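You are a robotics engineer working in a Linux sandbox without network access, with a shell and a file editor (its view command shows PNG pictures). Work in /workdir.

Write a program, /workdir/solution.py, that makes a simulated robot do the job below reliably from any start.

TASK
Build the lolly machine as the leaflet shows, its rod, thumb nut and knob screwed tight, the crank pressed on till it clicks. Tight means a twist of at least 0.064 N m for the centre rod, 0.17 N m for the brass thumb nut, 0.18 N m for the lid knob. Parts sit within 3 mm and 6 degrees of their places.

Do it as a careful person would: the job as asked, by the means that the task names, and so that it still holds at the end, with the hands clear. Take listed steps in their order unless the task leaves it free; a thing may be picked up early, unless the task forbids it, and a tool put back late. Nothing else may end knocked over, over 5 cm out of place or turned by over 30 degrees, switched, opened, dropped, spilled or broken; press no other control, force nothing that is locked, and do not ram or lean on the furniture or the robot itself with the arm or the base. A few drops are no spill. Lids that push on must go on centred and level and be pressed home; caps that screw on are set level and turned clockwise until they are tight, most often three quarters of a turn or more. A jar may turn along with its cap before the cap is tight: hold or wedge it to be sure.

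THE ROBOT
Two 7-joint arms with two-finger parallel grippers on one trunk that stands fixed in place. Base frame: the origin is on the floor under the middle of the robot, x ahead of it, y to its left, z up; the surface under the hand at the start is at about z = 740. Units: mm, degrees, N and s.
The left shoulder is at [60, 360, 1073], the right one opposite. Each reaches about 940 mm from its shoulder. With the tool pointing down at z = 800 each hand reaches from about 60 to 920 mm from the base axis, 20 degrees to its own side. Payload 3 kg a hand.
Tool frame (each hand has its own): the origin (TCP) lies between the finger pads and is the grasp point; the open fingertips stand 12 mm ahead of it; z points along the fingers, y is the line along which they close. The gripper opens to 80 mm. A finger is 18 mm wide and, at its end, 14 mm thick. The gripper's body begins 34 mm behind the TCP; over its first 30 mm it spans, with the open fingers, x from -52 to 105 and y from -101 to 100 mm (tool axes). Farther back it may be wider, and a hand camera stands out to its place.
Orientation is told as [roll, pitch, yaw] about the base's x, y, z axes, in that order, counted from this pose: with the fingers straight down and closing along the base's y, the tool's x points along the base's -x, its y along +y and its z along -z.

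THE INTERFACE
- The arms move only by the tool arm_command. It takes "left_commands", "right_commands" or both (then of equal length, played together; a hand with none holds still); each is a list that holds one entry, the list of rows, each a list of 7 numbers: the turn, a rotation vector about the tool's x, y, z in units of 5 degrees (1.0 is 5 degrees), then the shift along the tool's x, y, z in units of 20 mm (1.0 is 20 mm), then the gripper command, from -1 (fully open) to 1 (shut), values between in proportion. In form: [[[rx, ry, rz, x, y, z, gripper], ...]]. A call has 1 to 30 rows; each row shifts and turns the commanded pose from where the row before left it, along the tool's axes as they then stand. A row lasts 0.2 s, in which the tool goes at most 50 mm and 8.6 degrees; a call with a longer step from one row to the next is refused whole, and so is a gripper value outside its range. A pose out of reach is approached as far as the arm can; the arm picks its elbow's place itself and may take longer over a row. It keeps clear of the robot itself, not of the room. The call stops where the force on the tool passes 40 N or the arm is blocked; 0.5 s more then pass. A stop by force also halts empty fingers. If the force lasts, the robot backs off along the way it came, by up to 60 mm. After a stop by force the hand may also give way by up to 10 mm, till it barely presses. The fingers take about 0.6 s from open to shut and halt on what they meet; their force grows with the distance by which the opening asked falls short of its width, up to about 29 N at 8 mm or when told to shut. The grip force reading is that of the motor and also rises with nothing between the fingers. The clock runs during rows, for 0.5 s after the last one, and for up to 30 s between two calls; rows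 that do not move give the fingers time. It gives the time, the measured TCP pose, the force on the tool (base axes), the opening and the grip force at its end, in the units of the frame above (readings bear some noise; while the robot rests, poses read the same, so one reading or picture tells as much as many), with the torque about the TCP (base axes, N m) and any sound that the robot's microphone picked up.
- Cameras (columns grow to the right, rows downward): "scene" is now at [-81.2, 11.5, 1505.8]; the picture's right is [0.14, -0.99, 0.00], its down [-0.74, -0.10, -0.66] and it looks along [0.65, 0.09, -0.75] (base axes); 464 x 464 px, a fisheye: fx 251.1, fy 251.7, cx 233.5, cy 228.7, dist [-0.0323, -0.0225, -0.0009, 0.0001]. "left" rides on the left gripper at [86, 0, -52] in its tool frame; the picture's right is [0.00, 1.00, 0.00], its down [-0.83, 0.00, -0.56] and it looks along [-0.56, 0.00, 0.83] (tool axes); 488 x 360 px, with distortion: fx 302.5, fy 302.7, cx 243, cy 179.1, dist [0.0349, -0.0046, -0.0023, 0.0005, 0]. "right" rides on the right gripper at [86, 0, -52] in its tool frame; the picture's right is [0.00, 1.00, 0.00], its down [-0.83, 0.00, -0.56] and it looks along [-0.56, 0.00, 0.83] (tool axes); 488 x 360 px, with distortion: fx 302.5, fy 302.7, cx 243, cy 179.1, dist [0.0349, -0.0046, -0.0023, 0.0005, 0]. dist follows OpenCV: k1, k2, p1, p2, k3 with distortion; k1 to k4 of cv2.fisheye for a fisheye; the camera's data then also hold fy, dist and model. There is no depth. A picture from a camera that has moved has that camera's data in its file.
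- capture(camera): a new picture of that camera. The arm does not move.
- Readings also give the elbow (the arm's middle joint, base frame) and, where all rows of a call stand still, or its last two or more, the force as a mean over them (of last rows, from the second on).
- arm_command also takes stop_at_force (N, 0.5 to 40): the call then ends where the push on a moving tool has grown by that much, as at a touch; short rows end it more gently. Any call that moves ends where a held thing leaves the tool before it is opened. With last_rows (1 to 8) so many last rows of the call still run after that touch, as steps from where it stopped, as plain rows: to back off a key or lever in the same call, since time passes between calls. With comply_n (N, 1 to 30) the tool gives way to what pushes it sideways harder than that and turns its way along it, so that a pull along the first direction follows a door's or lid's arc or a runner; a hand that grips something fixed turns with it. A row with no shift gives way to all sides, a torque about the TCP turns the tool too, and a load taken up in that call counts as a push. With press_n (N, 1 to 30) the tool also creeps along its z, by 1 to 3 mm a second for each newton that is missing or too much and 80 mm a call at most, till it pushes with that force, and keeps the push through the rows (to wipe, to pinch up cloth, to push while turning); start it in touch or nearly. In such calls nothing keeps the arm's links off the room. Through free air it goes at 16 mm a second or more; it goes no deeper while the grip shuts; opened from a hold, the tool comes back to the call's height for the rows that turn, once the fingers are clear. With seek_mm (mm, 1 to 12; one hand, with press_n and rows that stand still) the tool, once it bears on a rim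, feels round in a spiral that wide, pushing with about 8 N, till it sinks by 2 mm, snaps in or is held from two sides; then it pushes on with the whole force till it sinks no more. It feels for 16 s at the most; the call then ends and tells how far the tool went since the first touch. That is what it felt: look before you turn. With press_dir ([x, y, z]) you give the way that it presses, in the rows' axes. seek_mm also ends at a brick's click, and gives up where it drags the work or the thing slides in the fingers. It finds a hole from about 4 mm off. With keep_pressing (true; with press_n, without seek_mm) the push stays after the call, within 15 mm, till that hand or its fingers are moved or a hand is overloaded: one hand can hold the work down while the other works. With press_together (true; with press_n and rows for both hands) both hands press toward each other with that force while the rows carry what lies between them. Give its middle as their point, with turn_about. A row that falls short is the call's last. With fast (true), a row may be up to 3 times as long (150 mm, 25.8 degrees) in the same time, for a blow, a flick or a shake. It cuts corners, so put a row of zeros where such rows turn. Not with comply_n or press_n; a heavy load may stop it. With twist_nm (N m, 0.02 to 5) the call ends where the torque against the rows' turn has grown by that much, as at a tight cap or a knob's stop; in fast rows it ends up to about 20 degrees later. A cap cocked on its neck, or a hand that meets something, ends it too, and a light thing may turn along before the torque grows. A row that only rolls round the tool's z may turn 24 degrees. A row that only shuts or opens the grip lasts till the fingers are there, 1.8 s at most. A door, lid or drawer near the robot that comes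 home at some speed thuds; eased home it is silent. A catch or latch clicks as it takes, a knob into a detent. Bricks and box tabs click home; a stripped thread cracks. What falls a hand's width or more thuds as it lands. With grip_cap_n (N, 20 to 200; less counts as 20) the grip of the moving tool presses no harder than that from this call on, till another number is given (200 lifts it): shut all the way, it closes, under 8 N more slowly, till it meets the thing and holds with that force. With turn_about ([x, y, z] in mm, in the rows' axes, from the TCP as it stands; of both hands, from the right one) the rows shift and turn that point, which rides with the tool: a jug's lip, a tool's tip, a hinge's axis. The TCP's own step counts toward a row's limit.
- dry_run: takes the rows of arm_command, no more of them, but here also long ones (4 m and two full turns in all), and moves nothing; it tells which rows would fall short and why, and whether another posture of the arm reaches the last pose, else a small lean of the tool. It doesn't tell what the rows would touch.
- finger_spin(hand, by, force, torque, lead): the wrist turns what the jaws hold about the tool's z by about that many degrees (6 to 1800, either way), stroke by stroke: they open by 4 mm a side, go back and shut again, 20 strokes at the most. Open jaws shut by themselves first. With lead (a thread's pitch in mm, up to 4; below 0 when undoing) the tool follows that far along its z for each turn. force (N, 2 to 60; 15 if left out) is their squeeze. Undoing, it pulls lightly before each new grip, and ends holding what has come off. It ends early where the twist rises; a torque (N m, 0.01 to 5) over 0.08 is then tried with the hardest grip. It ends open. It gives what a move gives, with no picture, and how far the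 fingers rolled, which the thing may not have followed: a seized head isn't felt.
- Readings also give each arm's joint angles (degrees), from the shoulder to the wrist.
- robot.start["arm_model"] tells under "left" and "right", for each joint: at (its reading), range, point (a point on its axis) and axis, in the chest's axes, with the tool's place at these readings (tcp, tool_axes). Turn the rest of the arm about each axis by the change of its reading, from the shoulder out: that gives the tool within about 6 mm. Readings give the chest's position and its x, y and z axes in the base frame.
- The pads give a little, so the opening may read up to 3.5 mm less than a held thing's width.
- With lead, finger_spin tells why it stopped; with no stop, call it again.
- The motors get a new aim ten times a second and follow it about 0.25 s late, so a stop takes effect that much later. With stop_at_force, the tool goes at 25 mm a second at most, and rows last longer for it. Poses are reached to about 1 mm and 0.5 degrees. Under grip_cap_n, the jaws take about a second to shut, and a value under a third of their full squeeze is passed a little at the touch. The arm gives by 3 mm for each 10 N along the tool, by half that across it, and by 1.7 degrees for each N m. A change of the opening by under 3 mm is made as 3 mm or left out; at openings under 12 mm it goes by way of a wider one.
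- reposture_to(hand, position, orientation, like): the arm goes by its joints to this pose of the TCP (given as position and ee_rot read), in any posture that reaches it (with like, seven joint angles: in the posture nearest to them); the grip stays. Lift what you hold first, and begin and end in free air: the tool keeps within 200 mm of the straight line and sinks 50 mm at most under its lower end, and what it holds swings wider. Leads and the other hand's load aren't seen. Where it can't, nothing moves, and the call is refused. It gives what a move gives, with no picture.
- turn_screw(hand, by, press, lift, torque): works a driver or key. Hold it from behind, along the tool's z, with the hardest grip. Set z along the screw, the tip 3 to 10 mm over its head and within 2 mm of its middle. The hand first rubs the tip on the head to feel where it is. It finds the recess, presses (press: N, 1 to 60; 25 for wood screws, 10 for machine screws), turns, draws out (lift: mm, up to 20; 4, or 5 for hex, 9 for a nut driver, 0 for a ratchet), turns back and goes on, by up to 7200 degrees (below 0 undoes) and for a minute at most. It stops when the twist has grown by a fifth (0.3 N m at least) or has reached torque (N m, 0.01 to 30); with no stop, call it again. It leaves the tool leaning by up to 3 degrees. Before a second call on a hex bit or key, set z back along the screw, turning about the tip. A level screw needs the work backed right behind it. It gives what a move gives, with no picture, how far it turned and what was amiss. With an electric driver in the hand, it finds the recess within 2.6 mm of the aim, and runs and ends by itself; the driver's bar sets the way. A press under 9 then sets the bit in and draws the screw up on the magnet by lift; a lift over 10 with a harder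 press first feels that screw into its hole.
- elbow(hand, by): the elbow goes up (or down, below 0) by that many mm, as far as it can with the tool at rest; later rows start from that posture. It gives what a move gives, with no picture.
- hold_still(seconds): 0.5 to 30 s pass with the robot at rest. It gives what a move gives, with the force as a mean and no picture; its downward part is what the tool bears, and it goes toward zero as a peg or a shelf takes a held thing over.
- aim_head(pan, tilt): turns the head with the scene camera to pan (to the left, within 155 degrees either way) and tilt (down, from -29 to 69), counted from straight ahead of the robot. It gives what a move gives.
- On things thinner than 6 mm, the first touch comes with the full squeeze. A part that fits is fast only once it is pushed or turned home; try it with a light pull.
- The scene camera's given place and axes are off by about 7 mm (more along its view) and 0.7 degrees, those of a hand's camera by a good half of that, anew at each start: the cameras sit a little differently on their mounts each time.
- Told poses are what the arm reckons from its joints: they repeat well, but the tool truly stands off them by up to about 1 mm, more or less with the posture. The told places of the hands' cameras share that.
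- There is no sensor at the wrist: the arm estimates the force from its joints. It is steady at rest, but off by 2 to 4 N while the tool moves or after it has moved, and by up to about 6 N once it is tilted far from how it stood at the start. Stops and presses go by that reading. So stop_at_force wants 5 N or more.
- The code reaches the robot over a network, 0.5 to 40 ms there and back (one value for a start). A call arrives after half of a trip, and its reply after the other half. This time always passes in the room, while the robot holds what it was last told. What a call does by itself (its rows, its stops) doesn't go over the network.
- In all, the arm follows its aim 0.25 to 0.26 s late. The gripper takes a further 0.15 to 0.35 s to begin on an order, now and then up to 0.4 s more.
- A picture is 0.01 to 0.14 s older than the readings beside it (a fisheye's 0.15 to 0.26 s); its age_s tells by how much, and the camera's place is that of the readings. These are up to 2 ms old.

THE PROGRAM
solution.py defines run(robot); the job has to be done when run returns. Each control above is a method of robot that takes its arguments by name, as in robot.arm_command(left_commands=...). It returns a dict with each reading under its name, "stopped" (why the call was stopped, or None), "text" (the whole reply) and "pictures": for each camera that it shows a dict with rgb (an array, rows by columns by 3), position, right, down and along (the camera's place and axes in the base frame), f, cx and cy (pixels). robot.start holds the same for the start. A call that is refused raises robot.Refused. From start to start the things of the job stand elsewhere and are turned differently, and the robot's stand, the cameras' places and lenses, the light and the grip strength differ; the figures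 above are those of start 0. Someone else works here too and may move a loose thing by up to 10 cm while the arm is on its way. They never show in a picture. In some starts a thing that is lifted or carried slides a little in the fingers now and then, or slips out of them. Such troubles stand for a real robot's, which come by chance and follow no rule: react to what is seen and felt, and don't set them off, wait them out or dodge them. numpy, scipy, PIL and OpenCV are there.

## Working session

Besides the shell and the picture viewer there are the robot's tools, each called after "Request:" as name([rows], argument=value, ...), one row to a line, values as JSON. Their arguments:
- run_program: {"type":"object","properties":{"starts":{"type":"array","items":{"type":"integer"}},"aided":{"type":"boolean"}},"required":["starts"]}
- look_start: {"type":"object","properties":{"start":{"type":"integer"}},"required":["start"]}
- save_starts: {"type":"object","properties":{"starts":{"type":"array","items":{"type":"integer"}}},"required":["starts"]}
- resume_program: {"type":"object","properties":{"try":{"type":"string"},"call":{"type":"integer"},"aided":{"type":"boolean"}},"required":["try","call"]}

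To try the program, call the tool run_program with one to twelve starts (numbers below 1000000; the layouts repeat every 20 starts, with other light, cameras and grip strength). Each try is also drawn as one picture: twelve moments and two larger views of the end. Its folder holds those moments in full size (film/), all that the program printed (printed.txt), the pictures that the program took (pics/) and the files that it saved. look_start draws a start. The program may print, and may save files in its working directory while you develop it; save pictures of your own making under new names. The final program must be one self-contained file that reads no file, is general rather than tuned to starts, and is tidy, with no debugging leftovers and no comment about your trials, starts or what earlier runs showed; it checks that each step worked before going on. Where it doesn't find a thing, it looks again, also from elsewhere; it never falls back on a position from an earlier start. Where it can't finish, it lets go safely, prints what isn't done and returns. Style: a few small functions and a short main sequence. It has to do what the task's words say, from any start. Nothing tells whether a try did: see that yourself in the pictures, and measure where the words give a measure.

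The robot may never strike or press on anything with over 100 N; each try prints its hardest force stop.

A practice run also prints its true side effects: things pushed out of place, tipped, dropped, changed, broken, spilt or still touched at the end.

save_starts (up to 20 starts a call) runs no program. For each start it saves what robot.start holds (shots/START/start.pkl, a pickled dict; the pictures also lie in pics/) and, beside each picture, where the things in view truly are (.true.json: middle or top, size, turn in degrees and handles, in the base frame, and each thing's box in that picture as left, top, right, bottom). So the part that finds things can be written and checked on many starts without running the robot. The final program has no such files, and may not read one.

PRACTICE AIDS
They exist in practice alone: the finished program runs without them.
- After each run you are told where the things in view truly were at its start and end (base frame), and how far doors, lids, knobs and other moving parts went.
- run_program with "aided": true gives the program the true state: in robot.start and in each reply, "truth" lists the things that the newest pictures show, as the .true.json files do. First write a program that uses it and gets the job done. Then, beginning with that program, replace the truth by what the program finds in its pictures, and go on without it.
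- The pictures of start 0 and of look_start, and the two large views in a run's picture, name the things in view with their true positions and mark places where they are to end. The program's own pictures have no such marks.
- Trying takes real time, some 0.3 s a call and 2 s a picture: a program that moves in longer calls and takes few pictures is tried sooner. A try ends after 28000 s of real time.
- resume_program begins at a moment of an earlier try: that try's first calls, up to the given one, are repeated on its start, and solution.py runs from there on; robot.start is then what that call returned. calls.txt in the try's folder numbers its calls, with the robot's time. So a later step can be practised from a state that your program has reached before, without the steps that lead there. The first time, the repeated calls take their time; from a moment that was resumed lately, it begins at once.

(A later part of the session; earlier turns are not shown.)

```bash
cd /workdir && cat src/l_build.py
```

```text
# How far from its seat each part is lined up; and, if the hand can't follow it all the way, from where it is let slide.
STARTS = dict(dish=20, chute=66, coin=38, crank=14, rod=20, bowl=195, rotor=191, guard=171, seat=170, globe=160, plate=65,
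              nut=47, lid=61, knob=27)
SLIDES = {'chute': 42, 'coin': 13, 'rotor': 62, 'guard': 48}
Thread = collections.namedtuple('Thread', 'pitch turns torque')
THREADS = {'rod': Thread(1.0, 6, 0.11), 'nut': Thread(1.25, 6, 0.25), 'knob': Thread(1.25, 3, 0.26)}


def measure_machine(bench, view):
    """The machine's place as a picture has it, if that should show enough of it."""
    body, shape = bench.places['body'], machine_shape(*bench.built)
    if view.count(shape, body) < 60:
        return body
    pose, edges = refit([view], shape, body, (3, 3, 0, 0, 0, 2), body, grid(span(12, 1.5), span(12, 1.5), [0], [0], [0], span(12, 3)))
    debug('machine', '', view, [(n, pose @ inv(body) @ p) for n, p in bench.machine().items()], as_six(inv(body) @ pose)[[0, 1, 5]], edges)
    if edges < 0.24:
        raise Trouble('the machine is not where it was')
    return pose


def way_in(bench, name):
    """The frame at a part's seat whose z points back along the way that the part goes in."""
    return bench.places['body'] @ SEATS[name] @ turn(x=90 * (name == 'crank'))


def offset(bench, name, pose):
    """How far a part is beside its way in, and how far along it from its seat."""
    return (inv(way_in(bench, name)) @ pose)[:3, 3]


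def before_seat(bench, name, gap, aside=(0, 0)):
    return shift(*way_in(bench, name)[:3, :3] @ (*aside, gap)) @ bench.places['body'] @ SEATS[name]


def side_view(bench, hand):
    """The other hand's picture of the load, across the first camera's line of sight and placed by the machine in it."""
    pose, body = hand.pose @ hand.held, bench.places['body']
    view = bench.look_at(pose[:3, 3], 230, yaw_of(hand.pose @ DOWN) + np.outer((-1, 1), 90 + span(45, 15)).ravel(), -40)
    seen = measure_machine(bench, view.behind((SHAPES[hand.load], pose)))
    return view.seen_from(body @ inv(seen) @ view.camera).behind(*view.blockers, (machine_shape(*bench.built), body))


def line_up(bench, hand, gap, from_side=False):
    """Holds the load at a gap from its seat, going by pictures that show both."""
    view = hand.look()
    measure_load(hand, [view])
    bench.places['body'] = measure_machine(bench, view.behind((SHAPES[hand.load], hand.pose @ hand.held)))
    if from_side or hand.load == 'rod':
        measure_load(hand, [view, side_view(bench, hand)])
    hand.settle(aim_for(hand, before_seat(bench, hand.load, gap)))


def fetch(bench, name):
    make_ready(bench, name)
    plan = plan_fitting(bench, name)
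    debug('plan', name, None, None, plan.hand.side, plan.take, plan.put, [grip is plan.grip for grip in GRIPS[name]].index(True))
    take(bench, name, plan)
    start = shift(*STARTS[name] * way_in(bench, name)[:3, 2]) @ plan.goal
    bench.travel(plan.hand, shift(z=max(TABLE + 140 - start[2, 3], 15)) @ start @ plan.grip.pose)
    if start[2, 3] < TABLE + 120:
        line_up(bench, plan.hand, STARTS[name])
    return plan.hand


def feed_in(bench, hand):
    """Brings the load to its seat or its thread; where it catches, it backs off and tries a little to the side."""
    name, caught, misses = hand.load, np.inf, 0
    end = THREADS[name].pitch * THREADS[name].turns if name in THREADS else SLIDES.get(name, 0)
    to_camera, stride = yaw_of(inv(way_in(bench, name)) @ hand.pose), 1.0 if name in ('dish', 'plate', 'lid') else 0.55
    for peck in range(32):
        gap = offset(bench, name, hand.pose @ hand.held)[2]
        debug('fed', name, None, None, offset(bench, name, hand.pose @ hand.held), hand.force, misses)
        missed = peck and gap < end - 4.5
        if not missed and gap < end + (12 if name in SLIDES else 3):
            return
        misses, caught = (0, np.inf) if missed else (0, gap) if gap < caught - 3 else (misses + 1, min(gap, caught))
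        if stride * misses ** 0.5 > 2.9:
            break
        aside = carry(turn(z=to_camera + 137.5 * (misses - 1)), (stride * misses ** 0.5, 0, 0))[:2]
        back = STARTS[name] if missed else min(gap + 4, STARTS[name])
        hand.reach(shift(*(back - gap) * way_in(bench, name)[:3, 2]) @ hand.pose, speed=50)
        if misses % 6 == 0:
            line_up(bench, hand, back, (missed or misses) and name != 'crank')
        hand.settle(aim_for(hand, before_seat(bench, name, back, aside)))
        goal = aim_for(hand, before_seat(bench, name, SLIDES.get(name, end - 6), aside))
        hand.move(goal, speed=8 if misses or back < 70 else 25, stop_at_force=5)
    raise Trouble(f'the {name} does not go in')


def slot_in(bench, hand):
    """Enters a plate corner first, along the slot's back wall, and lowers it as far as the fingers can follow."""
    corner = [(-17.5, -2, 4, 11), (-17.5, -2, -4.5, 11), (-17.5, 1, -4.5, 11), (-25.2, 1, -4.5, 11),
              (-25.8, 1, -5, 6), (-25.8, 0.6, -6, 3), (-25, 0, -8, 0)]
    name = hand.load
    for _ in range(3):
        line_up(bench, hand, STARTS[name])
        mouth = bench.places['body'] @ shift(0, -53.4, 82)
        path = [aim_for(hand, mouth @ shift(x, y, z) @ turn(y=-lean) @ shift(x=25)) for x, y, z, lean in corner]
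        hand.settle(path[0])
        if not any(hand.move(pose, speed=25, stop_at_force=10) for pose in path[1:]):
            hand.move(aim_for(hand, before_seat(bench, name, SLIDES[name])), speed=25, stop_at_force=8)
        debug('slotted', name, None, None, offset(bench, name, hand.pose @ hand.held), hand.force)
        if not hand.stopped:
            return
        hand.reach(shift(z=12) @ hand.pose, speed=50)
    raise Trouble(f'the {name} does not enter its slot')


def brace(bench, hand):
    """Backs the body with the other hand's fingertips."""
    other, back = bench.other(hand), bench.places['body'][:3, 1]
    room, pose = plan_brace(bench, hand, aim_for(hand, before_seat(bench, 'crank', 0)))
    debug('brace', '', None, None, room, as_six(inv(bench.places['body']) @ pose @ inv(DOWN)))
    bench.travel(other, shift(*15 * back) @ pose, 0)
    other.move(shift(*-2 * back) @ pose, speed=15, stop_at_force=5)


def push_till_click(hand, way, reach):
    """Pushes in small steps, then eases off; tells whether there was a click."""
    start, clicked = hand.pose, False
    for _ in range(reach):
        hand.play([np.r_[2 * way @ hand.pose[:3, :3], 0, 0, 0]])
        debug('push', '', None, None, (hand.pose - start)[:3, 3] @ way, hand.force @ way, hand.force)
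        clicked = 'snap' in hand.text
        if clicked or hand.stopped or hand.force @ way < -33 or (hand.pose - start)[:3, 3] @ way > reach:
            break
    hand.stay(2, press_n=1, press_dir=list(way @ hand.pose[:3, :3]))
    return clicked


def press_on(bench, hand):
    """Pushes the crank on its shaft until it clicks: in the grip, or if it slides there, with the shut fingers."""
    brace(bench, hand)
    feed_in(bench, hand)
    back, other, holding = bench.places['body'][:3, 1], bench.other(hand), hand.pose
    clicked = 'snap' in hand.text or push_till_click(hand, back, 11)
    release(bench, hand)
    if not clicked:
        hand.reach(shift(*-28 * back - 7 * UP) @ holding, speed=60)
        hand.grip(0)
        clicked = push_till_click(hand, back, 36)
        hand.reach(shift(*-10 * back) @ hand.pose, speed=60)
    if clicked:
        bench.loose.remove('crank')
    lift_off(hand)
    other.reach(shift(*15 * back) @ other.pose, speed=80)
    bench.park(other)


def tighten(bench, hand):
    """Screws the load down until the twist is reached twice running."""
    name, thread, tight = hand.load, THREADS[hand.load], 0
    x, y, lowest = hand.pose[:3, 3] - offset(bench, name, hand.pose @ hand.held) * UP
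    bench.places[name], hand.load, opening = hand.pose @ hand.held, None, float(hand.width) + 10
    for _ in range(thread.turns + 3):
        try:
            hand.call('finger_spin', hand=hand.side, by=45 if tight else 720, force=25, torque=thread.torque, lead=thread.pitch)
            tight = (tight + 1) * ('rose to the torque' in hand.text)
            debug('spun', name, None, None, as_six(inv(shift(x, y, lowest)) @ hand.pose @ DOWN), hand.joints[6])
            if 'nothing' in hand.text:
                raise Trouble(f'the fingers lost the {name}')
        finally:
            hand.grip(opening)
        if tight == 2:
            return bench.loose.remove(name)
        hand.settle(tool(x, y, max(hand.pose[2, 3], lowest), yaw_of(hand.pose @ DOWN)))
    raise Trouble(f'the {name} does not get tight')


def view_machine(bench, name, sides=(-1, 1)):
    """A picture of a part's seat, from in front if it is there, which also brings the machine's place up to date."""
    seat = SEATS.get(name, shift(y=-1))
    yaws = 90 + np.outer(sides, np.arange(10, 50 if seat[1, 3] else 180, 15)).ravel()
    view = bench.look_at(centre(name, bench.places['body'] @ seat), 165 + SHAPES[name].radius, yaw_of(bench.places['body']) + yaws)
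    bench.places['body'] = measure_machine(bench, view.behind((SHAPES[name], bench.places['body'] @ seat)) if name in SEATS else view)
    return view


def inspect(bench, name):
    """Looks for a part at its seat or on its way in, from several sides; tells its gap from the seat if it is there."""
    for sides in (-1, 1), [-1], [1]:
        view = view_machine(bench, name, sides)
        view.blockers.append((machine_shape(*bench.built), bench.places['body']))
        nudges = grid([0], [0], np.arange(0, SLIDES.get(name, 0) + 12, 0.5))
        pose, edges = refit([view], SHAPES[name], before_seat(bench, name, 0), (0.6, 0.6, 0.6, 0.5, 0.5), way_in(bench, name), nudges)
        debug('inspect', name, view, [*bench.machine().items(), (name, pose)], as_six(inv(before_seat(bench, name, 0)) @ pose), edges)
        if edges > {'chute': 0.33, 'coin': 0.34, 'crank': 0.37, 'globe': 0.25}.get(name, 0.43):
            bench.places[name] = pose
            return offset(bench, name, pose)[2]
    return None


def make_ready(bench, name):
    """Moves a part, or what hems it in, until it lies so that a hand has room to take it for fitting."""
    for _ in range(8):
        room = room_to_fit(bench, name)
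        if room > -3:
            return
        moved, plan = name, plan_setting(bench, name)
        if not plan or plan.take < -3:
            moved, plan = plan_clearing(bench, name) or (moved, plan)
            if moved == name and 'rod' not in bench.built and place_body(bench):
                continue
        debug('not ready', name, None, None, room, bench.places[name][2, :3], moved, *(plan and (plan.hand.side, plan.take, plan.put, plan.goal[2, :3]) or ()))
        if room > -14 and (not plan or plan.take < room):
            return
        if not plan:
            raise Trouble(f'the {name} lies so that no hand can take it')
        take(bench, moved, plan)
        set_down(bench, plan.hand, plan.goal)
        if not make_sure(bench, moved, centre(moved, plan.goal), leans_of(moved)):
            raise Trouble(f'the {moved} did not stay where it was put')
    raise Trouble(f'the {name} does not stay upright')


def in_machine(bench, name):
    return np.hypot(*offset(bench, name, bench.places[name])[:2]) < 8 and offset(bench, name, bench.places[name])[2] < STARTS[name]


def accept(bench, name, gap):
    """Counts a part as fitted if it is seen at its seat and, where it has to be, is fastened."""
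    if gap is not None and abs(gap) < 2.8 and name not in bench.loose:
        del bench.places[name]
        bench.built.append(name)
    return name in bench.built


def install(bench, name):
    if in_machine(bench, name):
        plan = plan_fitting(bench, name)
        hand = plan.hand
        grasp(bench, name, plan._replace(place=shift(*(bench.places[name] - plan.goal)[:3, 3]) @ plan.goal))
    else:
        hand = fetch(bench, name)
    if name == 'crank':
        press_on(bench, hand)
    else:
        (slot_in if name in ('chute', 'coin') else feed_in)(bench, hand)
        bench.park(bench.other(hand))
        (tighten if name in THREADS else release)(bench, hand)
        lift_off(hand)
    if not accept(bench, name, inspect(bench, name)):
        raise Trouble(f'the {name} is not fast in its place')


def place_body(bench, name='body'):
    """Stands the machine where there is room to go on with it; tells whether it had to be moved."""
    plan = plan_siting(bench)
    if plan:
        take(bench, name, plan)
        set_down(bench, plan.hand, plan.goal)
    view_machine(bench, name)
    if plan and not alike(plan.grip.pose, DOWN):
        place_body(bench)
    return bool(plan)


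class Stuck(Exception):
    """There is no way to go on."""


def empty_hands(bench):
    for hand in bench.hands:
        if hand.load:
            set_down(bench, hand, hand.origin)


def take_stock(bench, name):
    """Frees the hands and finds the machine and a part again; tells whether the part has ended up fitted."""
    empty_hands(bench)
    try:
        view_machine(bench, 'body')
    except Trouble:
        search(bench, 'body', bench.places['body'][:3, 3], [upright('body')])
        if name != 'body' and 'rod' not in bench.built:
            place_body(bench)
    if name == 'body':
        return False
    near = centre(name, bench.places[name])
    gap = inspect(bench, name) if np.hypot(*(near - centre(name, before_seat(bench, name, 0)))[:2]) < 15 else None
    if gap is None and not (name in SLOTS and search_holder(bench, name)):
        search(bench, name, near, leans_of(name))
    return accept(bench, name, gap)


def persist(bench, step, name):
    """Carries out a step; after trouble it takes stock and tries again."""
    for attempt in range(8):
        try:
            if not (attempt and take_stock(bench, name)):
                step(bench, name)
            return
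        except Trouble as trouble:
            debug('TROUBLE', str(trouble), None, None, getattr(trouble, 'pose', np.eye(4))[:3, 3])
            if isinstance(trouble, Slip):
                bench.places[trouble.name] = on_table(*centre(trouble.name, trouble.pose)[:2]) @ upright(trouble.name)
    raise Stuck(f'the {name} could not be fitted')
```

```bash
cd /workdir && cat src/j_plan.py src/k_handle.py src/z_main.py
```

```text
Plan = collections.namedtuple('Plan', 'take put hand grip place goal')


def turns_of(name):
    """The turns about its own upright that leave a part looking the same."""
    return np.array([turn(z=yaw) for yaw in range(0, 360, 360 if name in KEYED else 15)])


def same_places(name, place):
    """The poses in which a part looks as it does at a place."""
    return place[None] if has_heading(name, place) else place @ turns_of(name)


def brace_poses():
    """Tool poses in the body's frame with the shut fingertips just behind it, opposite the crank shaft."""
    poses = []
    for roll, (yaw, tilt) in itertools.product(span(50, 12.5), [(-90, -12), (-90, -25), (-90, -38), (90, 50)]):
        pose = turn(y=roll) @ tool(yaw=yaw, tilt=tilt)
        poses.append(shift(0, 42, 76) @ pose @ shift(-8.7 * np.sign(tilt), 0, -12))
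    return np.array(poses)


def plan_brace(bench, hand, pressing):
    """The room and the pose for the other hand to back the body while `hand` is at the pose `pressing`."""
    poses = bench.places['body'] @ brace_poses()
    beside = hand.spheres(hand.postures([pressing])[0], 40)[0]
    room = np.min([bench.rate(bench.other(hand), shift(*back * bench.places['body'][:3, 1]) @ poses, 0, bench.machine(), beside)
                   for back in (0, 15)], 0)
    return room.max(), poses[room.argmax()]


def opening_for(grip):
    return min(grip.width + grip.play, 80)


def rate_taking(bench, hand, name, grip, places):
    """The room for a grip at each of a part's places; a skewed grip, or one like a failed one, counts as cramped."""
    poses = places @ grip.skew @ grip.pose
    room = bench.rate(hand, poses, opening_for(grip), [name, 'holder' if in_holder(bench, name) else name])
    for failed in bench.failed_grips:
        room = np.where((abs(poses - failed) < (0.3, 0.3, 0.3, 3)).all((1, 2)), np.minimum(room, 8) - 6, room)
    lowest = (poses[:, 2, :3] @ hand_corners(opening_for(grip)).T).min(1) + poses[:, 2, 3]
    if grip.skew.trace() < 3.99:
        room = np.minimum(room - 4, room / 20)
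    return np.where((lowest > TABLE - 2) & (abs(poses[:, 2, 1]) < 0.5) & (poses[:, 2, 2] < -0.3), room, -99)


def rate_putting(bench, hand, name, grip, goals):
    """The room for holding a part at each of the goals; at the crank's seat the other hand needs room, too."""
    if name not in SEATS or np.linalg.norm((goals[0] - seats_of(bench, name)[0])[:3, 3]) > 1:
        return bench.rate(hand, goals @ grip.pose, opening_for(grip), [name])
    room = bench.rate(hand, goals @ grip.pose, opening_for(grip), [name, *bench.machine()])
    return np.minimum(room, plan_brace(bench, hand, goals[0] @ grip.pose)[0]) if name == 'crank' else room


def seats_of(bench, name):
    """The poses that a part may end in."""
    turns = grid([0], [0], [0], [0], [0], (0, -8, 8, -16, 16)) if name == 'dish' else turns_of(name)
    return bench.places['body'] @ SEATS[name] @ turns


def plan_carry(bench, name, grips, goals):
    """The roomiest way to take a part and hold it at one of the goals."""
    options, places = [], same_places(name, bench.places[name])
    for hand, grip in itertools.product(bench.hands, grips):
        take, put = rate_taking(bench, hand, name, grip, places), rate_putting(bench, hand, name, grip, goals)
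        options.append(Plan(take.max(), put.max(), hand, grip, places[take.argmax()], goals[put.argmax()]))
    return max(options, key=lambda plan: min(max(plan.take, -8) + 12, plan.put) + 0.01 * (plan.put + 3 * plan.take))


def plan_fitting(bench, name):
    plan = plan_carry(bench, name, GRIPS[name][:1], seats_of(bench, name))
    if len(GRIPS[name]) > 1 and (plan.take < 12 or plan.put < 25):
        plan = plan_carry(bench, name, GRIPS[name], seats_of(bench, name))
    return plan


def skewed(grip, points, up):
    """Variants of a grip whose fingers come down askew of a part's faces and turn it as they shut."""
    pivot = shift(*grip.pose[:3, 3])
    for angle in -36, -20, 20, 36:
        skew = pivot @ turn(*angle * up) @ inv(pivot)
        x, y, z = carry(inv(skew @ grip.pose), points).T
        opening, faces = 2 * abs(y[(abs(x) < 11) & (z < 14)]).max() + 6, y[(abs(x) < 6) & (abs(z - 2) < 7)]
        if opening < 80 and min(faces.max(initial=0), -faces.min(initial=0)) > grip.width / 2:
            yield grip._replace(play=opening - grip.width, skew=skew)


def pinches(name, poses):
    """Grips whose pads meet opposite faces of a part, with the hand clear of the table at each of the part's poses."""
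    points, up, grips = SHAPES[name].scatter(2500), poses[0][2, :3], []
    axes = np.eye(3) if name in KEYED else turns_of(name)[:12 if has_heading(name, poses[0]) else 1:3, :3, 0]
    for axis, sign, tilt in itertools.product([axis for axis in axes if abs(axis @ up) < 0.5], (1, -1), range(-50, 71, 5)):
        frame = np.eye(4)
        frame[:3, :3] = Rotation.align_vectors([sign * axis, up], np.eye(3)[1:], [1e4, 1])[0].as_matrix()
        frame = frame @ tool(tilt=tilt)
        local = carry(inv(frame), points)
        spots = local[:400] + np.random.default_rng(0).uniform(-7, 7, (400, 3))
        spots[:, 1], corners = local[:, 1].mean(), hand_corners(min(np.ptp(local[:, 1]) + 12, 80))
        heights = [carry(pose @ frame, spots[:, None] + corners)[..., 2].min(1) for pose in poses]
        spots = spots[(np.min(heights, 0) > TABLE + 2) & (np.linalg.norm(spots - local.mean(0), axis=1) < 55)]
        x, y, z = abs(local[:, 0] - spots[:, :1]), local[:, 1], local[:, 2] - spots[:, 2:]
        swept, pad = (x < 11) & (z < 14), (x < 7) & (abs(z - 2) < 7)
        high, low = np.where(swept, y, -99).max(1), np.where(swept, y, 99).min(1)
        touch = np.minimum((pad & (y > high[:, None] - 0.6)).sum(1), (pad & (y < low[:, None] + 0.6)).sum(1))
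        touch = touch * (high - low < 72) * (z.min(1) > -33)
        while touch.max(initial=0) > 4:
            k = touch.argmax()
            grips.append((touch[k], Grip(frame @ shift(spots[k, 0], (high + low)[k] / 2, spots[k, 2]), (high - low)[k])))
            touch = touch * (np.linalg.norm(spots - spots[k], axis=1) > 18)
    grips = [grip for touch, grip in grips if touch > 0.6 * max(touch for touch, _ in grips)]
    return grips + [variant for grip in grips if name in KEYED for variant in skewed(grip, points, up)]


def settings(name, place):
    """Ways to put down a part that lies as given, best first, as (lean aimed at, lean at letting go, grips).

    It is stood upright if it can be, or else turned so that it can be righted next, or else left lying as it is.
    """
    halfway = resting(name, turn(x=-90 if name in ('coin', 'crank') else 75))
    for lean in [] if alike(place, upright(name)) else [upright(name), halfway][:2 - alike(place, halfway, 25)]:
        axis = unit(np.cross(place[2, :3], lean[2, :3]) + (1e-3, 0, 0))
        for short, drop in (0, 1.5), (12, 1.5), (25, 1.5), (12, 10), (35, 1.5), (45, 1.5), (35, 12), (52, 12), (57, 22):
            up = comes_to_rest(name, (lean @ turn(*1.1 * short * axis))[2, :3])
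            if up @ place[2, :3] < 0.85 if lean is halfway else up @ lean[2, :3] > 0.85:
                loose = shift(z=drop) @ resting(name, lean @ turn(*short * axis))
                grips = pinches(name, [place, shift(z=TABLE) @ loose])
                if grips:
                    yield lean, loose, grips
    lean, grips = (upright(name), GRIPS[name]) if alike(place, upright(name)) else (resting(name, place), [])
    grips = grips + pinches(name, [place, shift(z=TABLE + 1.5) @ lean])
    if grips:
        yield lean, shift(z=1.5) @ lean, grips


def free_spots(bench, name, lean):
    """Roomy spots and headings on the table, from which a part with that lean can be taken further."""
    spots = grid(np.arange(400, 700, 25), span(425, 25), [TABLE])
    away = {thing: np.linalg.norm((spots - bench.places[thing])[:, :2, 3], axis=1) for thing in (name, 'body', bench.to_fit()[0])}
    merit = np.minimum(bench.free(name, spots @ lean), 50) - away.pop(name) / 20 + np.min([*away.values()], 0).clip(0, 220) / 4
    spots = (spots[np.argsort(-merit)[:48:3], None] @ grid([0], [0], [0], [0], [0], range(0, 360, 30))).reshape(-1, 4, 4)
    ready, rooms = alike(lean, upright(name)), [np.full(len(spots), -99)]
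    grips = GRIPS[name] if ready else next(settings(name, shift(z=TABLE) @ lean), [[]])[-1]
    for hand, grip in itertools.product(bench.hands, grips):
        onward = rate_putting(bench, hand, name, grip, seats_of(bench, name)).max() if ready else 99
        rooms.append(np.minimum(rate_taking(bench, hand, name, grip, spots @ lean), onward))
    room = np.minimum(np.max(rooms, 0), bench.free(name, spots @ lean) - 20)
    return spots[room > min(room.max() - 5, 15)]


def plan_setting(bench, name):
    """The best way to put a part on a free spot that there is room for, or else the least cramped one."""
    plans = []
    for lean, loose, grips in [] if in_holder(bench, name) else settings(name, bench.places[name]):
        plans.append(plan_carry(bench, name, grips, free_spots(bench, name, lean) @ loose))
        if plans[-1].take > -2 and plans[-1].put > 0:
            return plans[-1]
    return max([plan for plan in plans if plan.take > -14 and plan.put > 0], key=lambda plan: plan.take, default=None)


def room_to_fit(bench, name):
    """The room to take a part for fitting; there is none if it has fallen over."""
    return plan_fitting(bench, name).take if name in KEYED or bench.places[name][2, 2] > 0.99 else -99


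def room_to_take(bench, name):
    """The room to take a part in any way."""
    places = same_places(name, bench.places[name])
    grips = GRIPS[name] if in_holder(bench, name) else pinches(name, places[:1]) + GRIPS[name] * int(alike(places[0], upright(name)))
    return max([-99, *(rate_taking(bench, hand, name, grip, places).max() for hand in bench.hands for grip in grips)])


def plan_clearing(bench, name):
    """A neighbour that hems a part in, with a plan to move it away; None if there is no such thing."""
    apart = {other: np.hypot(*(bench.places[other] - bench.places[name])[:2, 3]) for other in bench.to_fit() if other != name}
    near, room = sorted(apart, key=apart.get)[:3], room_to_take(bench, name)
    for group in *itertools.combinations(near, 1), *itertools.permutations(near, 2):
        plan = room_to_take(bench.supposing(gone=group), name) > max(room + 1, -3) and plan_setting(bench, group[0])
        if plan and plan.take > room:
            return group[0], plan
    return None


def stud_grips(bench):
    """Grips on the body that there is room for; it hangs best from upright fingers in front of and behind its stud."""
    for tilt, yaws in [(0, (0, 20, 160, 180, 200, 340)), *((tilt, range(0, 360, 20)) for tilt in (0, 20, 35, 50))]:
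        grips = [Grip(tool(0, 0, 121 if tilt else 119, yaw, lean), 6) for yaw in yaws for lean in {-tilt, tilt}]
        grips = [grip for grip in grips
                 if any(rate_taking(bench, hand, 'body', grip, bench.places['body'][None]) > 6 for hand in bench.hands)]
        if grips:
            return grips
    return []


def rehearse(bench, site, enough):
    """How cramped the steps would be with the machine at a site; it stops counting at `enough`."""
    trial, lack = bench.supposing(body=site), 0
    for name in bench.to_fit():
        plan = plan_fitting(trial, name)
        lack += max(20 - plan.put, 0) ** 2 + np.clip(6 - plan.take, 0, 8) ** 2
        if plan.take < -3 and lack < enough:
            lack += 3 * np.clip(5 - room_to_take(trial, name), 0, 25) ** 2
        if lack > enough:
            break
        trial = trial.supposing(built=[name])
    return lack


def likely_sites(bench):
    """Free places for the machine, all unlike each other; close ones with room in front come first."""
    body = bench.places['body']
    sites = grid(np.arange(440, 700, 15), span(240, 15), [TABLE], [0], [0], np.arange(-210, 31, 15))
    gaps = bench.free('body', sites)
    sites, gaps = sites[gaps > 8], gaps[gaps > 8]
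    fronts = [sites @ SEATS[name] @ GRIPS[name][0].pose for name in ('dish', 'crank')]
    rooms = [gap_to(moved_spheres(poses, hand_spheres(54)), bench.obstacles(['body', 'dish'])) for poses in fronts]
    yaws = np.array([yaw_of(site) for site in sites])
    way = np.linalg.norm((sites - body)[:, :2, 3], axis=1) / 40
    cost = way - np.minimum(gaps, 20) / 2 - np.minimum(np.min(rooms, 0), 22) + abs(abs(wrap(yaws + 90)) - 45) / 10
    while np.isfinite(cost).any():
        k = cost.argmin()
        yield sites[k]
        cost[(np.linalg.norm((sites - sites[k])[:, :2, 3], axis=1) < 40) & (yaws == yaws[k])] = np.inf


def plan_siting(bench):
    """The plan to carry the machine to where the arms have most room to work on it; None if it had better stay."""
    least, best, grips = rehearse(bench, bench.places['body'], np.inf) - 25, None, stud_grips(bench)
    for site in itertools.islice(likely_sites(bench), 40):
        if least < 10 or not grips:
            break
        plan = plan_carry(bench, 'body', grips, site[None])
        lack = max(15 - min(plan.take, plan.put), 0) ** 2
        lack += rehearse(bench, site, least - lack)
        if lack < least:
            least, best = lack, plan
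    debug('site', '', None, None, least, *(best and (best.goal[:2, 3], yaw_of(best.goal), best.take, best.put, as_six(best.grip.pose @ DOWN)) or ()))
    return best


# ---------------------------------------------------------------- handling parts

def measure(bench, views, name):
    """Refines the place of a part that is about to be taken; the last picture must show it there, unless it is hidden."""
    place, shape = bench.places[name], SHAPES[name]
    lean, heading = 0.03 * (name == 'rod' and in_holder(bench, name)), has_heading(name, place)
    nudges = grid(span(8, 1), span(8, 1), [0], [0], [0], span(12 * heading, 3))
    pose, edges = refit(views, shape, place, (3, 3, 0.1, lean, lean, 4 * heading), shift(*place[:3, 3]), nudges)
    last = fit(views[-1:], shape, pose, (0.1, 0.1), (2,))[1]
    debug('measure', name, views[-1], [(name, pose)], as_six(inv(place) @ pose), edges, last)
    if last > 0.21:
        bench.places[name] = pose
    elif views[-1].count(shape, place) > 30:
        raise Trouble(f'the {name} is not where it was')


def measure_load(hand, views, spread=(0.08, 0.5, 1.5, 0.5, 0.5, 0.5)):
    """Finds how the load sits in the fingers.

    A single picture is believed about a slide only if that fits far better, and not about a small change of depth.
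    """
    name, expected = hand.load, hand.pose @ hand.held
    about = shift(*hand.pose[:3, 3]) @ turn(z=yaw_of(hand.pose @ DOWN))
    nudges = np.r_[grid(span(6, 1), [0], np.arange(-10, 5), [0], span(18, 3)), grid([0], [0], [0], span(6, 2), span(6, 2), span(36, 2))]
    kept = refit(views, SHAPES[name], expected, spread, about, grid([0]))
    slid = refit(views, SHAPES[name], expected, (1, 0.5, 1, 2, 2, 2), about, nudges)
    pose, edges = slid if slid[1] > kept[1] * (1.5 if len(views) == 1 else 1) else kept
    sight = unit(centre(name, pose) - views[0].camera[:3, 3])
    depth = (centre(name, pose) - centre(name, kept[0])) @ sight
    for view in views: debug('load', name, view, [(name, pose)], as_six(inv(about) @ pose @ inv(expected) @ about), kept[1], slid[1], hand.width, 'SLID' * (pose is slid[0] and len(views) == 1))
    hand.held = inv(hand.pose) @ shift(*-depth * sight * (len(views) == 1 and abs(depth) < 3)) @ pose


def grasp(bench, name, plan):
    hand, grip, views = plan.hand, plan.grip, []
    bench.places[name] = plan.place
    bench.make_way(hand)
    above = shift(z=65) @ plan.place @ grip.skew @ grip.pose
    openings = [opening for opening in range(20, 81, 20)
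                if gap_to(moved_spheres(above[None], hand_spheres(opening)), bench.obstacles([name])) > min(plan.take, 10)]
    bench.travel(hand, above, max([opening_for(grip), *openings]))
    for height in 25, 0:
        views.append(hand.look().behind(*others_than(bench, name)))
        measure(bench, views, name)
        goal = bench.places[name] @ grip.skew @ grip.pose
        if height:
            hand.grip(opening_for(grip))
        if hand.move(shift(z=height) @ goal, speed=60, stop_at_force=8) and hand.pose[2, 3] > goal[2, 3] + 2:
            bench.failed_grips.append(goal)
            raise Trouble(f'something is in the way of the {name}')
    hand.settle(shift(z=1) @ hand.pose if hand.stopped else goal)
    hand.grip(0)
    debug('gripped', name, None, None, hand.width, grip.width, hand.force)
    if not max(grip.width - 3.5, 1) < hand.width < grip.width + max(grip.play - 8, 3.5):
        hand.grip(opening_for(grip))
        bench.failed_grips.append(goal)
        raise Trouble(f'the fingers missed the {name}')
    hand.origin = bench.places.pop(name) @ grip.skew
    hand.load, hand.held = name, inv(hand.pose) @ hand.origin
    measure_load(hand, [hand.look().behind(*bench.shapes())], (0.3, 1, 0.08, 0.5, 0.3, 1))


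def take(bench, name, plan):
    grasp(bench, name, plan)
    plan.hand.reach(shift(z=45 if name in SLOTS else 20) @ plan.hand.pose, speed=80)


def aim_for(hand, goal):
    """The tool pose that brings the held part to a goal; a round part keeps the tool's heading."""
    if not has_heading(hand.load, goal):
        goal = goal @ turn(z=yaw_of(inv(goal) @ hand.pose @ hand.held))
    return goal @ inv(hand.held)


def release(bench, hand):
    """Opens the fingers a little, and notes where that leaves the load."""
    name, hand.load = hand.load, None
    bench.places[name] = hand.pose @ hand.held
    hand.grip(min(float(hand.width) + (4.5 if name == 'coin' else 10), 80))


def lift_off(hand):
    hand.reach(shift(z=30) @ hand.pose, speed=80)


def set_down(bench, hand, goal):
    """Puts the load on the table, or back in the holder."""
    name = hand.load
    bench.park(bench.other(hand))
    bench.travel(hand, shift(z=45 if name in SLOTS else 25) @ goal @ inv(hand.held))
    view = hand.look()
    measure_load(hand, [view])
    if name == 'rod':
        with contextlib.suppress(Trouble):
            measure_load(hand, [view, side_view(bench, hand)])
    hand.reach(aim_for(hand, shift(z=40 if name in SLOTS else 20) @ goal), speed=50)
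    hand.move(aim_for(hand, shift(z=-5) @ goal), speed=25, stop_at_force=14 if name == 'body' else 5)
    debug('set down', name, None, None, as_six(inv(goal) @ hand.pose @ hand.held), hand.force)
    if (hand.pose @ hand.held - goal)[2, 3] > 6 and goal is not hand.origin:
        raise Trouble(f'something lies under the {name}')
    release(bench, hand)
    bench.places[name] = goal
    lift_off(hand)


# ---------------------------------------------------------------- building

def clear_away(bench):
    """Puts down whatever is held and takes both hands out of the way."""
    with contextlib.suppress(Trouble):
        empty_hands(bench)
    for hand in bench.hands:
        with contextlib.suppress(Trouble):
            if hand.load:
                hand.move(shift(z=TABLE - hand.pose[2, 3]) @ hand.pose, speed=25, stop_at_force=6)
                release(bench, hand)
            bench.park(hand)


def run(robot):
    bench = Bench(robot)
    try:
        find_things(bench)
        persist(bench, place_body, 'body')
        for name in SEATS:
            persist(bench, install, name)
        print('The lolly machine is built.')
    except (Trouble, Stuck) as reason:
        print(f'Stopped: {reason}. Not fitted:', ', '.join(bench.to_fit()))
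    clear_away(bench)
```

```bash
cd /workdir && cat src/g_bench.py src/i_find.py
```

```text
# ---------------------------------------------------------------- the bench

def prisms(name, pose):
    """The room that a thing takes, as prisms: (pose of the top, half sizes, rounding)."""
    if name in BOXES:
        return [(pose @ shift(x, y, top) @ turn(*slope), (a, b), 0) for x, y, a, b, top, *slope in BOXES[name]]
    points, middle = carry(pose, SHAPES[name].points), carry(pose, SHAPES[name].middle)[:2]
    return [(shift(*middle, points[:, 2].max()), (0, 0), np.linalg.norm(points[:, :2] - middle, axis=1).max())]


def gap_to(spheres, obstacles):
    """The least gap of each set of spheres to the prisms."""
    gap = np.full(len(spheres), 999.0)
    for pose, half, rounding in obstacles:
        local = carry(inv(pose), spheres[..., :3])
        aside = np.maximum(np.linalg.norm(np.maximum(abs(local[..., :2]) - half, 0), axis=-1) - rounding, 0)
        gap = np.minimum(gap, (np.hypot(aside, np.maximum(local[..., 2], 0)) - spheres[..., 3]).min(1))
    return gap


def gap_between(spheres, others):
    """The least gap of each set of spheres to one other set."""
    distance = np.linalg.norm(spheres[:, :, None, :3] - others[:, :3], axis=-1)
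    return (distance - spheres[:, :, None, 3] - others[:, 3]).min((1, 2))


class Bench:
    """What is known of the things on the table, and the two hands that work among them."""

    def __init__(self, robot):
        self.hands = [Hand(robot, side) for side in ('left', 'right')]
        self.places, self.built, self.failed_grips, self.area = {}, [], [], None
        self.loose = {'crank', *THREADS}

    def other(self, hand):
        return self.hands[hand is self.hands[0]]

    def machine(self):
        body = self.places['body']
        return {'body': body, **{name: body @ SEATS[name] for name in self.built}}

    def to_fit(self):
        return [name for name in SEATS if name not in self.built]

    def supposing(self, gone=(), built=(), **places):
        """A copy to plan with, in which some things are gone, fitted or in other places."""
        trial = copy.copy(self)
        trial.built = [*self.built, *built]
        trial.places = {name: pose for name, pose in (self.places | places).items() if name not in (*gone, *built)}
        return trial

    def things(self, ignore=()):
        things = {**self.places, **(self.machine() if 'body' in self.places else {})}
        return {name: pose for name, pose in things.items() if name not in ignore}

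    def shapes(self, ignore=()):
        return [(SHAPES[name], pose) for name, pose in self.things(ignore).items()]

    def obstacles(self, ignore=()):
        shoulders = [(shift(*hand.pivots[0]), (0, 0), 110) for hand in self.hands if 'shoulders' not in ignore]
        return shoulders + [prism for name, pose in self.things(ignore).items() for prism in prisms(name, pose)]

    def rate(self, hand, poses, opening, ignore=(), beside=None):
        """How much room, in mm or degrees, the arm has at each tool pose and on its way down to it."""
        poses = np.array(poses)
        joints, slack = hand.postures(poses)
        spheres = hand.spheres(joints, opening)
        apart = gap_between(spheres, self.other(hand).rest_bulk) - 70 if beside is None else gap_between(spheres, beside)
        return np.min([slack, hand.postures(shift(z=130) @ poses, joints)[1], 12 + abs(joints[:, 5]), apart,
                       gap_to(spheres, self.obstacles(ignore))], 0)

    def way(self, hand, goal):
        """A hand's route to a goal at the lowest height that clears everything; None if none does."""
        options, other = [(4, None)], self.other(hand).bulk()
        for height in np.arange(max(min(hand.pose[2, 3], goal[2, 3]), TABLE + 140), TABLE + 520, 30):
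            route = hand.route(goal, height)
            if route:
                spheres = hand.spheres(route[1], hand.width, hand.load_spheres())
                apart = gap_between(spheres, other)
                apart = apart.min() + max(26 - max(min(apart[[0, -1]]), 10), 0)
                options.append((min(gap_to(spheres, self.obstacles()).min(), apart, 25), route))
                if options[-1][0] == 25:
                    break
        if options[-1][0] < 25: debug('tight travel', hand.side, None, None, max(option[0] for option in options))
        return max(options, key=lambda option: option[0])[1]

    def lowered(self, hand, poses, joints, goal):
        """A route that rises only where something is in the way: a load is carried low, where a fall does little harm."""
        spheres = hand.spheres(joints, hand.width, hand.load_spheres())
        obstacles = [*self.obstacles(['shoulders']), (shift(z=TABLE + 5), (2000, 2000), 0)]
        heights = poses[:, 2, 3] - sum(5 * (gap_to(spheres - (0, 0, drop, 0), obstacles) > 25) for drop in range(5, 500, 5))
        heights[[0, -1]] = np.maximum(heights[[0, -1]], (hand.pose[2, 3], goal[2, 3]))
        apart = abs(np.arange(len(poses)) - np.arange(len(poses))[:, None])
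        heights = (heights - 60 * np.maximum(apart - 1, 0)).max(1)
        return [shift(z=height - pose[2, 3]) @ pose for height, pose in zip(heights, poses)]

    def travel(self, hand, goal, opening=None):
        """Takes a hand to a pose; the jaws move on the way down."""
        route = self.way(hand, goal)
        if route is None:
            raise Trouble(f'the {hand.side} hand finds no clear way')
        if hand.load:
            hand.reach(*self.lowered(hand, *route, goal), speed=80 if hand.load == 'body' else 180)
        else:
            hand.reach(*route[0])
        hand.opening = hand.opening if opening is None else opening
        hand.reach(goal, speed=140)

    def park(self, hand):
        """Takes a hand out of the way, and there brings its elbow back up if that has drifted."""
        if hand.miss(hand.rest) > 20:
            self.travel(hand, hand.rest)
        if hand.drifted():
            debug('drift', hand.side, None, None, hand.joints)
            with contextlib.suppress(Trouble):
                hand.call('reposture_to', hand=hand.side, position=hand.rest[:3, 3].tolist(),
                          orientation=[0, 0, float(yaw_of(hand.rest @ DOWN))], like=hand.rest_joints.tolist())
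            debug('drift', hand.side, None, None, hand.joints)

    def make_way(self, hand):
        """Readies an empty hand for work, with the other one parked unless that holds something."""
        if not self.other(hand).load:
            self.park(self.other(hand))
            if hand.drifted():
                self.park(hand)

    def look_at(self, point, distance, yaws=range(0, 360, 30), tilt=0):
        """A picture of a point, from as near to the given distance as a free hand has room for."""
        options = []
        for hand, extra, lean in itertools.product([hand for hand in self.hands if not hand.load], (0, 40, 80, 160), (0, 25)):
            back = shift(*-carry(hand.mount, (0, 0, distance + extra)))
            poses = [tool(*point, yaw, max(tilt - lean, -40)) @ back for yaw in yaws]
            beside = self.other(hand).bulk() if self.other(hand).load else None
            for pose, room in zip(poses, self.rate(hand, poses, 80, beside=beside)):
                options.append((min(room, 22) - extra / 20 - lean / 4 - hand.miss(pose) / 200, hand, pose))
        for _, hand, pose in sorted([option for option in options if option[0] > -10], key=lambda option: -option[0]):
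            self.make_way(hand)
            if self.way(hand, pose):
                self.travel(hand, pose, 80)
                return hand.look()
        raise Trouble('no camera can be brought to look there')

    def free(self, name, poses):
        """The gap to the other things at each of a thing's poses on the table; below 0 outside the area in use."""
        corners = carry(poses[0], SHAPES[name].hull)[:, :2]
        corners = corners[np.pad(ConvexHull(corners).vertices, (0, 1), 'wrap')]
        along = np.r_[0, np.cumsum(np.linalg.norm(np.diff(corners, axis=0), axis=1))]
        rim = [(*(np.interp(mark, along, column) for column in corners.T), TABLE) for mark in np.arange(0, along[-1], 10)]
        spheres = moved_spheres(poses @ inv(poses[0]), np.pad(rim, ((0, 0), (0, 1))))
        outside = (spheres[..., :2] @ self.area[:, :2].T + self.area[:, 2]).max((1, 2))
        return np.where(outside > 5, -1, gap_to(spheres, self.obstacles([name])))


# ---------------------------------------------------------------- finding things

def survey(bench, hand):
    """Pictures of the hand's half of the table."""
    bench.park(bench.other(hand))
    views = []
    for x, y in (400, 400), (400, 130), (620, 130), (720, 265), (620, 400):
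        bench.travel(hand, tool(x, y * hand.outward, TABLE + 340, tilt=15 * (x < 700)), 80)
        views.append(hand.look())
    return views


def shift_mount(hand, views, change):
    hand.mount = hand.mount @ change
    for view in views:
        view.camera = view.camera @ change


def centre_camera(hand, views):
    """Finds roughly where a camera truly sits, from where it sees the finger pads."""
    trials, told = grid(span(10, 0.8), span(10, 0.8), span(18, 2)), inv(hand.mount)
    match = share([view.seen_from(np.eye(4)).edge_match(pad_edges(hand.width), told, trials @ told) for view in views])
    shift_mount(hand, views, inv(trials[match.argmax()]))


def calibrate(bench, views):
    """Fits both cameras' mounts and the places of the bold parts to all the survey pictures at once."""
    names = [name for name in bench.places if COLOURS[name] not in (GREY, WOOD) and name not in SLOTS or name == 'plate']
    parts = [(h, n, view) for h, hand in enumerate(bench.hands) for view in views[hand] for n, name in enumerate(names)
             if view.inside(view.project(bench.places[name][:3, 3]), 10)]
    pads = [(h, view.seen_from(hand.mount), pad_edges(hand.width)) for h, hand in enumerate(bench.hands) for view in views[hand]]

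    def place(values, n):
        x, y, yaw = values[18 + 3 * n:21 + 3 * n]
        return bench.places[names[n]] @ shift(x, y) @ turn(z=yaw)

    def scene(values):
        undo, places = [inv(nudge(six)) for six in values[:12].reshape(2, 6)], [place(values, n) for n in range(len(names))]
        return [(view, SHAPES[names[n]], undo[h] @ inv(view.camera) @ shift(*values[12 + 3 * h:15 + 3 * h]) @ places[n])
                for h, n, view in parts] + [(view, wire, undo[h] @ inv(view.camera)) for h, view, wire in pads]

    values, _ = adjust(scene, [2, 2, 2, 0.4, 0.4, 0.4] * 2 + [0.3] * 6 + [3, 3, 1] * len(names), (6, 4, 3, 2, 2))
    debug('calibrated', '', None, None, values[:18])
    bench.places.update({name: place(values, n) for n, name in enumerate(names)})
    for hand, six in zip(bench.hands, values[:12].reshape(2, 6)):
        shift_mount(hand, views[hand], nudge(six))


def note(bench, name, pose):
    """Records where a thing is; what stands in the holder goes with it."""
    if name == 'holder':
        for part, slot in SLOTS.items():
            if 'holder' not in bench.places or in_holder(bench, part):
                bench.places[part] = pose @ slot
    if name in REVERSIBLE and pose[2, 2] < 0:
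        pose = pose @ shift(z=2 * SHAPES[name].middle[2]) @ turn(y=180)
    bench.places[name] = pose


def in_holder(bench, name):
    return name in SLOTS and name in bench.places and np.allclose(bench.places[name], bench.places['holder'] @ SLOTS[name], atol=5)


def views_around(bench, name, point):
    """Close pictures of a point where a thing should be, from as many of three sides as can be reached."""
    views = []
    for side, tilt in (-105, -15), (0, 0), (105, -15):
        with contextlib.suppress(Trouble):
            views.append(bench.look_at(point, min(130 + 2 * SHAPES[name].radius, 340), span(30, 15) + side, tilt))
    if not views:
        raise Trouble(f'no camera gets near the {name}')
    return views


def make_sure(bench, name, point, leans):
    """Looks for a thing from close by and notes how it lies; tells whether it is there."""
    views = views_around(bench, name, point)
    in_sight = [view.behind(*others_than(bench, name)) for view in views]
    fits = [*fit_resting(in_sight, name, point, leans)]
    score, pose = locate(bench, views, name, leans[:4])
    if score > 0.55:
        point = centre(name, pose)
        fits += fit_resting(in_sight, name, point, leans)
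    if len(leans) > 1 and max(edges for _, edges in fits) < 0.62:
        fits += fit_propped(in_sight, name, point)
    pose, edges = max(fits, key=lambda entry: entry[1])
    colour = colour_match(colour_maps(bench, views, name), name, pose[None])[0]
    for view in views: debug('closer', name, view, [(name, pose)], edges, colour, pose[2, :3], centre(name, pose))
    found = edges + max(colour, 0.4) / 3 > (0.42 if name == 'globe' else 0.58)
    if found:
        note(bench, name, pose)
    return found


def search(bench, name, near, leans):
    """Finds a thing on the table, looking first near a point and then all over."""
    points, mistaken = np.array([(x, y) for x in (380, 560, 740) for y in (-420, -140, 140, 420)]), []
    for point in [near, *points[np.hypot(*(points - near[:2]).T).argsort()]]:
        with contextlib.suppress(Trouble):
            view = bench.look_at((*point[:2], TABLE), 380, tilt=20).behind(*mistaken[1:])
            score, pose = locate(bench, [view], name, leans[:4])
            debug('search', name, view, [(name, pose)] * (pose is not None), score)
            if score > 0.55:
                if make_sure(bench, name, centre(name, pose), leans):
                    return
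                mistaken.append((SHAPES[name], pose))
    raise Trouble(f'the {name} is nowhere to be seen')


def search_holder(bench, name):
    """Finds the holder again and tells whether a part stands in it."""
    search(bench, 'holder', bench.places['holder'][:3, 3], [upright('holder')])
    slot = bench.places['holder'] @ SLOTS[name]
    views = [view.behind(*others_than(bench, name)) for view in views_around(bench, name, centre(name, slot))]
    pose, edges = refit(views, SHAPES[name], slot, (2, 2, 0.5, 2, 2, 2), slot, grid(span(4, 1), span(4, 1)))
    for view in views: debug('slot', name, view, [(name, pose)], as_six(inv(slot) @ pose), edges)
    if edges > 0.36:
        bench.places[name] = slot
    return edges > 0.36


def find_things(bench):
    views = {hand: survey(bench, hand) for hand in bench.hands[::-1]}
    for hand in views:
        centre_camera(hand, views[hand])
    doubts = {}
    for names in (('leaflet', 'body', 'rotor', 'guard', 'seat', 'plate', 'knob'),
                  ('holder', 'bowl', 'lid', 'globe', 'dish', 'chute', 'crank', 'nut')):
        for name in names:
            score, pose = locate(bench, sum(views.values(), []), name, [upright(name)])
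            debug('found', name, None, [(name, pose)], score)
            if score > 0.55:
                note(bench, name, pose)
            if score < 1:
                doubts[name] = centre(name, pose) if score else np.array([560, 0, TABLE])
        calibrate(bench, views)
    for name, near in doubts.items():
        search(bench, name, near, [upright(name)])
    corners = np.concatenate([carry(pose, shape.hull)[:, :2] for shape, pose in bench.shapes()])
    bench.area = ConvexHull(corners).equations


# ---------------------------------------------------------------- planning
```

```bash
cd /workdir && tail -30 runs/046_start155/printed.txt | cut -c1-220; cat dev/m2.py; cat lr; cat sm
```

```text
Traceback (most recent call last):
  File "solution.py", line 1912, in run
    tell(bench,name)
    ~~~~^^^^^^^^^^^^
  File "solution.py", line 1855, in tell
    if t: say('TRUTH',n,carry(inv(bench.places['body']),t['centre']),'yaw',wrap(t['yaw']-yaw_of(bench.places['body'])),'tilt',t['tilt'],np.array(t['foot_top_z'])-740,'@',t['call'])
                                  ~~~~~~~~~~~~^^^^^^^^
KeyError: 'body'

DROPS={}; RNG=np.random.default_rng(int(os.getcwd().split('start')[-1]))
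_travel=Bench.travel
def travel(self,hand,goal,opening=None):
    name=hand.load
    if name and DROPS.get(name) and np.linalg.norm((goal-self.places['body'])[:2,3])<130:
        DROPS[name]-=1
        path=[hand.pose]+self.lowered(hand,*self.way(hand,goal),goal)
        k=int(RNG.uniform(0,.85)*len(path))
        if k: hand.reach(*path[1:k+1],speed=180)
        pose=hand.pose@hand.held; hand.load=None
        if hand.width>66: hand.grip(80)
        else:
            hand.opening=float(hand.width)+12
            hand.move(*path[k+1:k+3],speed=180); hand.stay(1)
        say('DROP',name,pose[:3,3]-(0,0,740))
        raise Slip(name,hand.pose@hand.held)
    return _travel(self,hand,goal,opening)
Bench.travel=travel
def dry(bench,name):
    if DROPS.get(name): fetch(bench,name)
    make_ready(bench,name)
def run(robot):
    bench=begin(robot,STATE); ok=True
    for name in ['body',*SEATS]:
        if name in bench.built or name=='body' and STATE: continue
        DROPS[name]=int(name!='body' and RNG.random()<(P.get(name,.3) if ok else P.get(name,.3))); DEV['troubles']=2
        try:
            persist(bench,place_body if name=='body' else install if ok else dry,name); say('RESULT ok',name); save(bench,name)
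        except Exception as t:
            import traceback
            ok=False; say('RESULT FAILED',name,t if isinstance(t,(Trouble,Stuck)) else traceback.format_exc()); save(bench,'trouble_'+name)
            bench.hands[0].robot.capture(camera='scene')
            for h in bench.hands:
                if h.load: h.load=None; h.grip(80)
        tell(bench,name)
    if ok: say('DONE')
    for h in bench.hands:
        with contextlib.suppress(Trouble): bench.park(h)
    robot.aim_head(pan=120,tilt=-20)
P=dict(chute=.4,coin=.4,rod=.5,globe=.4,knob=.4,nut=.4,crank=.4)
STATE=None
#!/bin/bash
# lr run from to [width]: log lines of a call range
awk -v a=$2 -v b=$3 '{n=substr($1,2)+0; if ($1 ~ /^\[[0-9]+$/) c=n; if (c>=a && c<=b) print}' $(ls -d /workdir/runs/$1* | tail -1)/log.txt | grep -v -e SAVED -e ' found ' | cut -c1-${4:-150}
#!/usr/bin/env python3
# sm run: per part summary of drops, troubles and results
import glob,re,sys,collections
tot=collections.Counter()
for f in sorted(glob.glob('/workdir/runs/%s*/log.txt'%sys.argv[1])):
    out=[];ev=[];c0=0;drop=None
    for l in open(f):
        m=re.match(r'\[(\d+) (\d+)s\] (.*)',l)
        if not m: continue
        s=m.group(3)
        if s.startswith('DROP'): drop=m.group(1)
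        elif s.startswith('TROUBLE') and 'slipped' not in s: ev.append(re.sub(r'TROUBLE (the )?| *\[.*','',s)[:38])
        elif 'passed its limit' in s: ev.append('40N')
        elif s.startswith('not ready'): ev.append('move')
        elif s.startswith('RESULT'):
            ok='RESULT ok' in s; n=s.split()[2]
            if drop: tot[ok]+=1
            e=', '.join(k+('*%d'%v if v>1 else '') for k,v in collections.Counter(ev).items())
            if not ok or len(ev)>ev.count('move') or len(ev)>2: out.append('\n   %s %s [%s-%s] %s'%('ok' if ok else 'FAIL',n,drop or 'nodrop %s'%c0,m.group(1),e))
            elif drop: out.insert(0,n)
            ev=[];drop=None;c0=m.group(1)
    print(f.split('/')[-2],*out)
print(tot)
```

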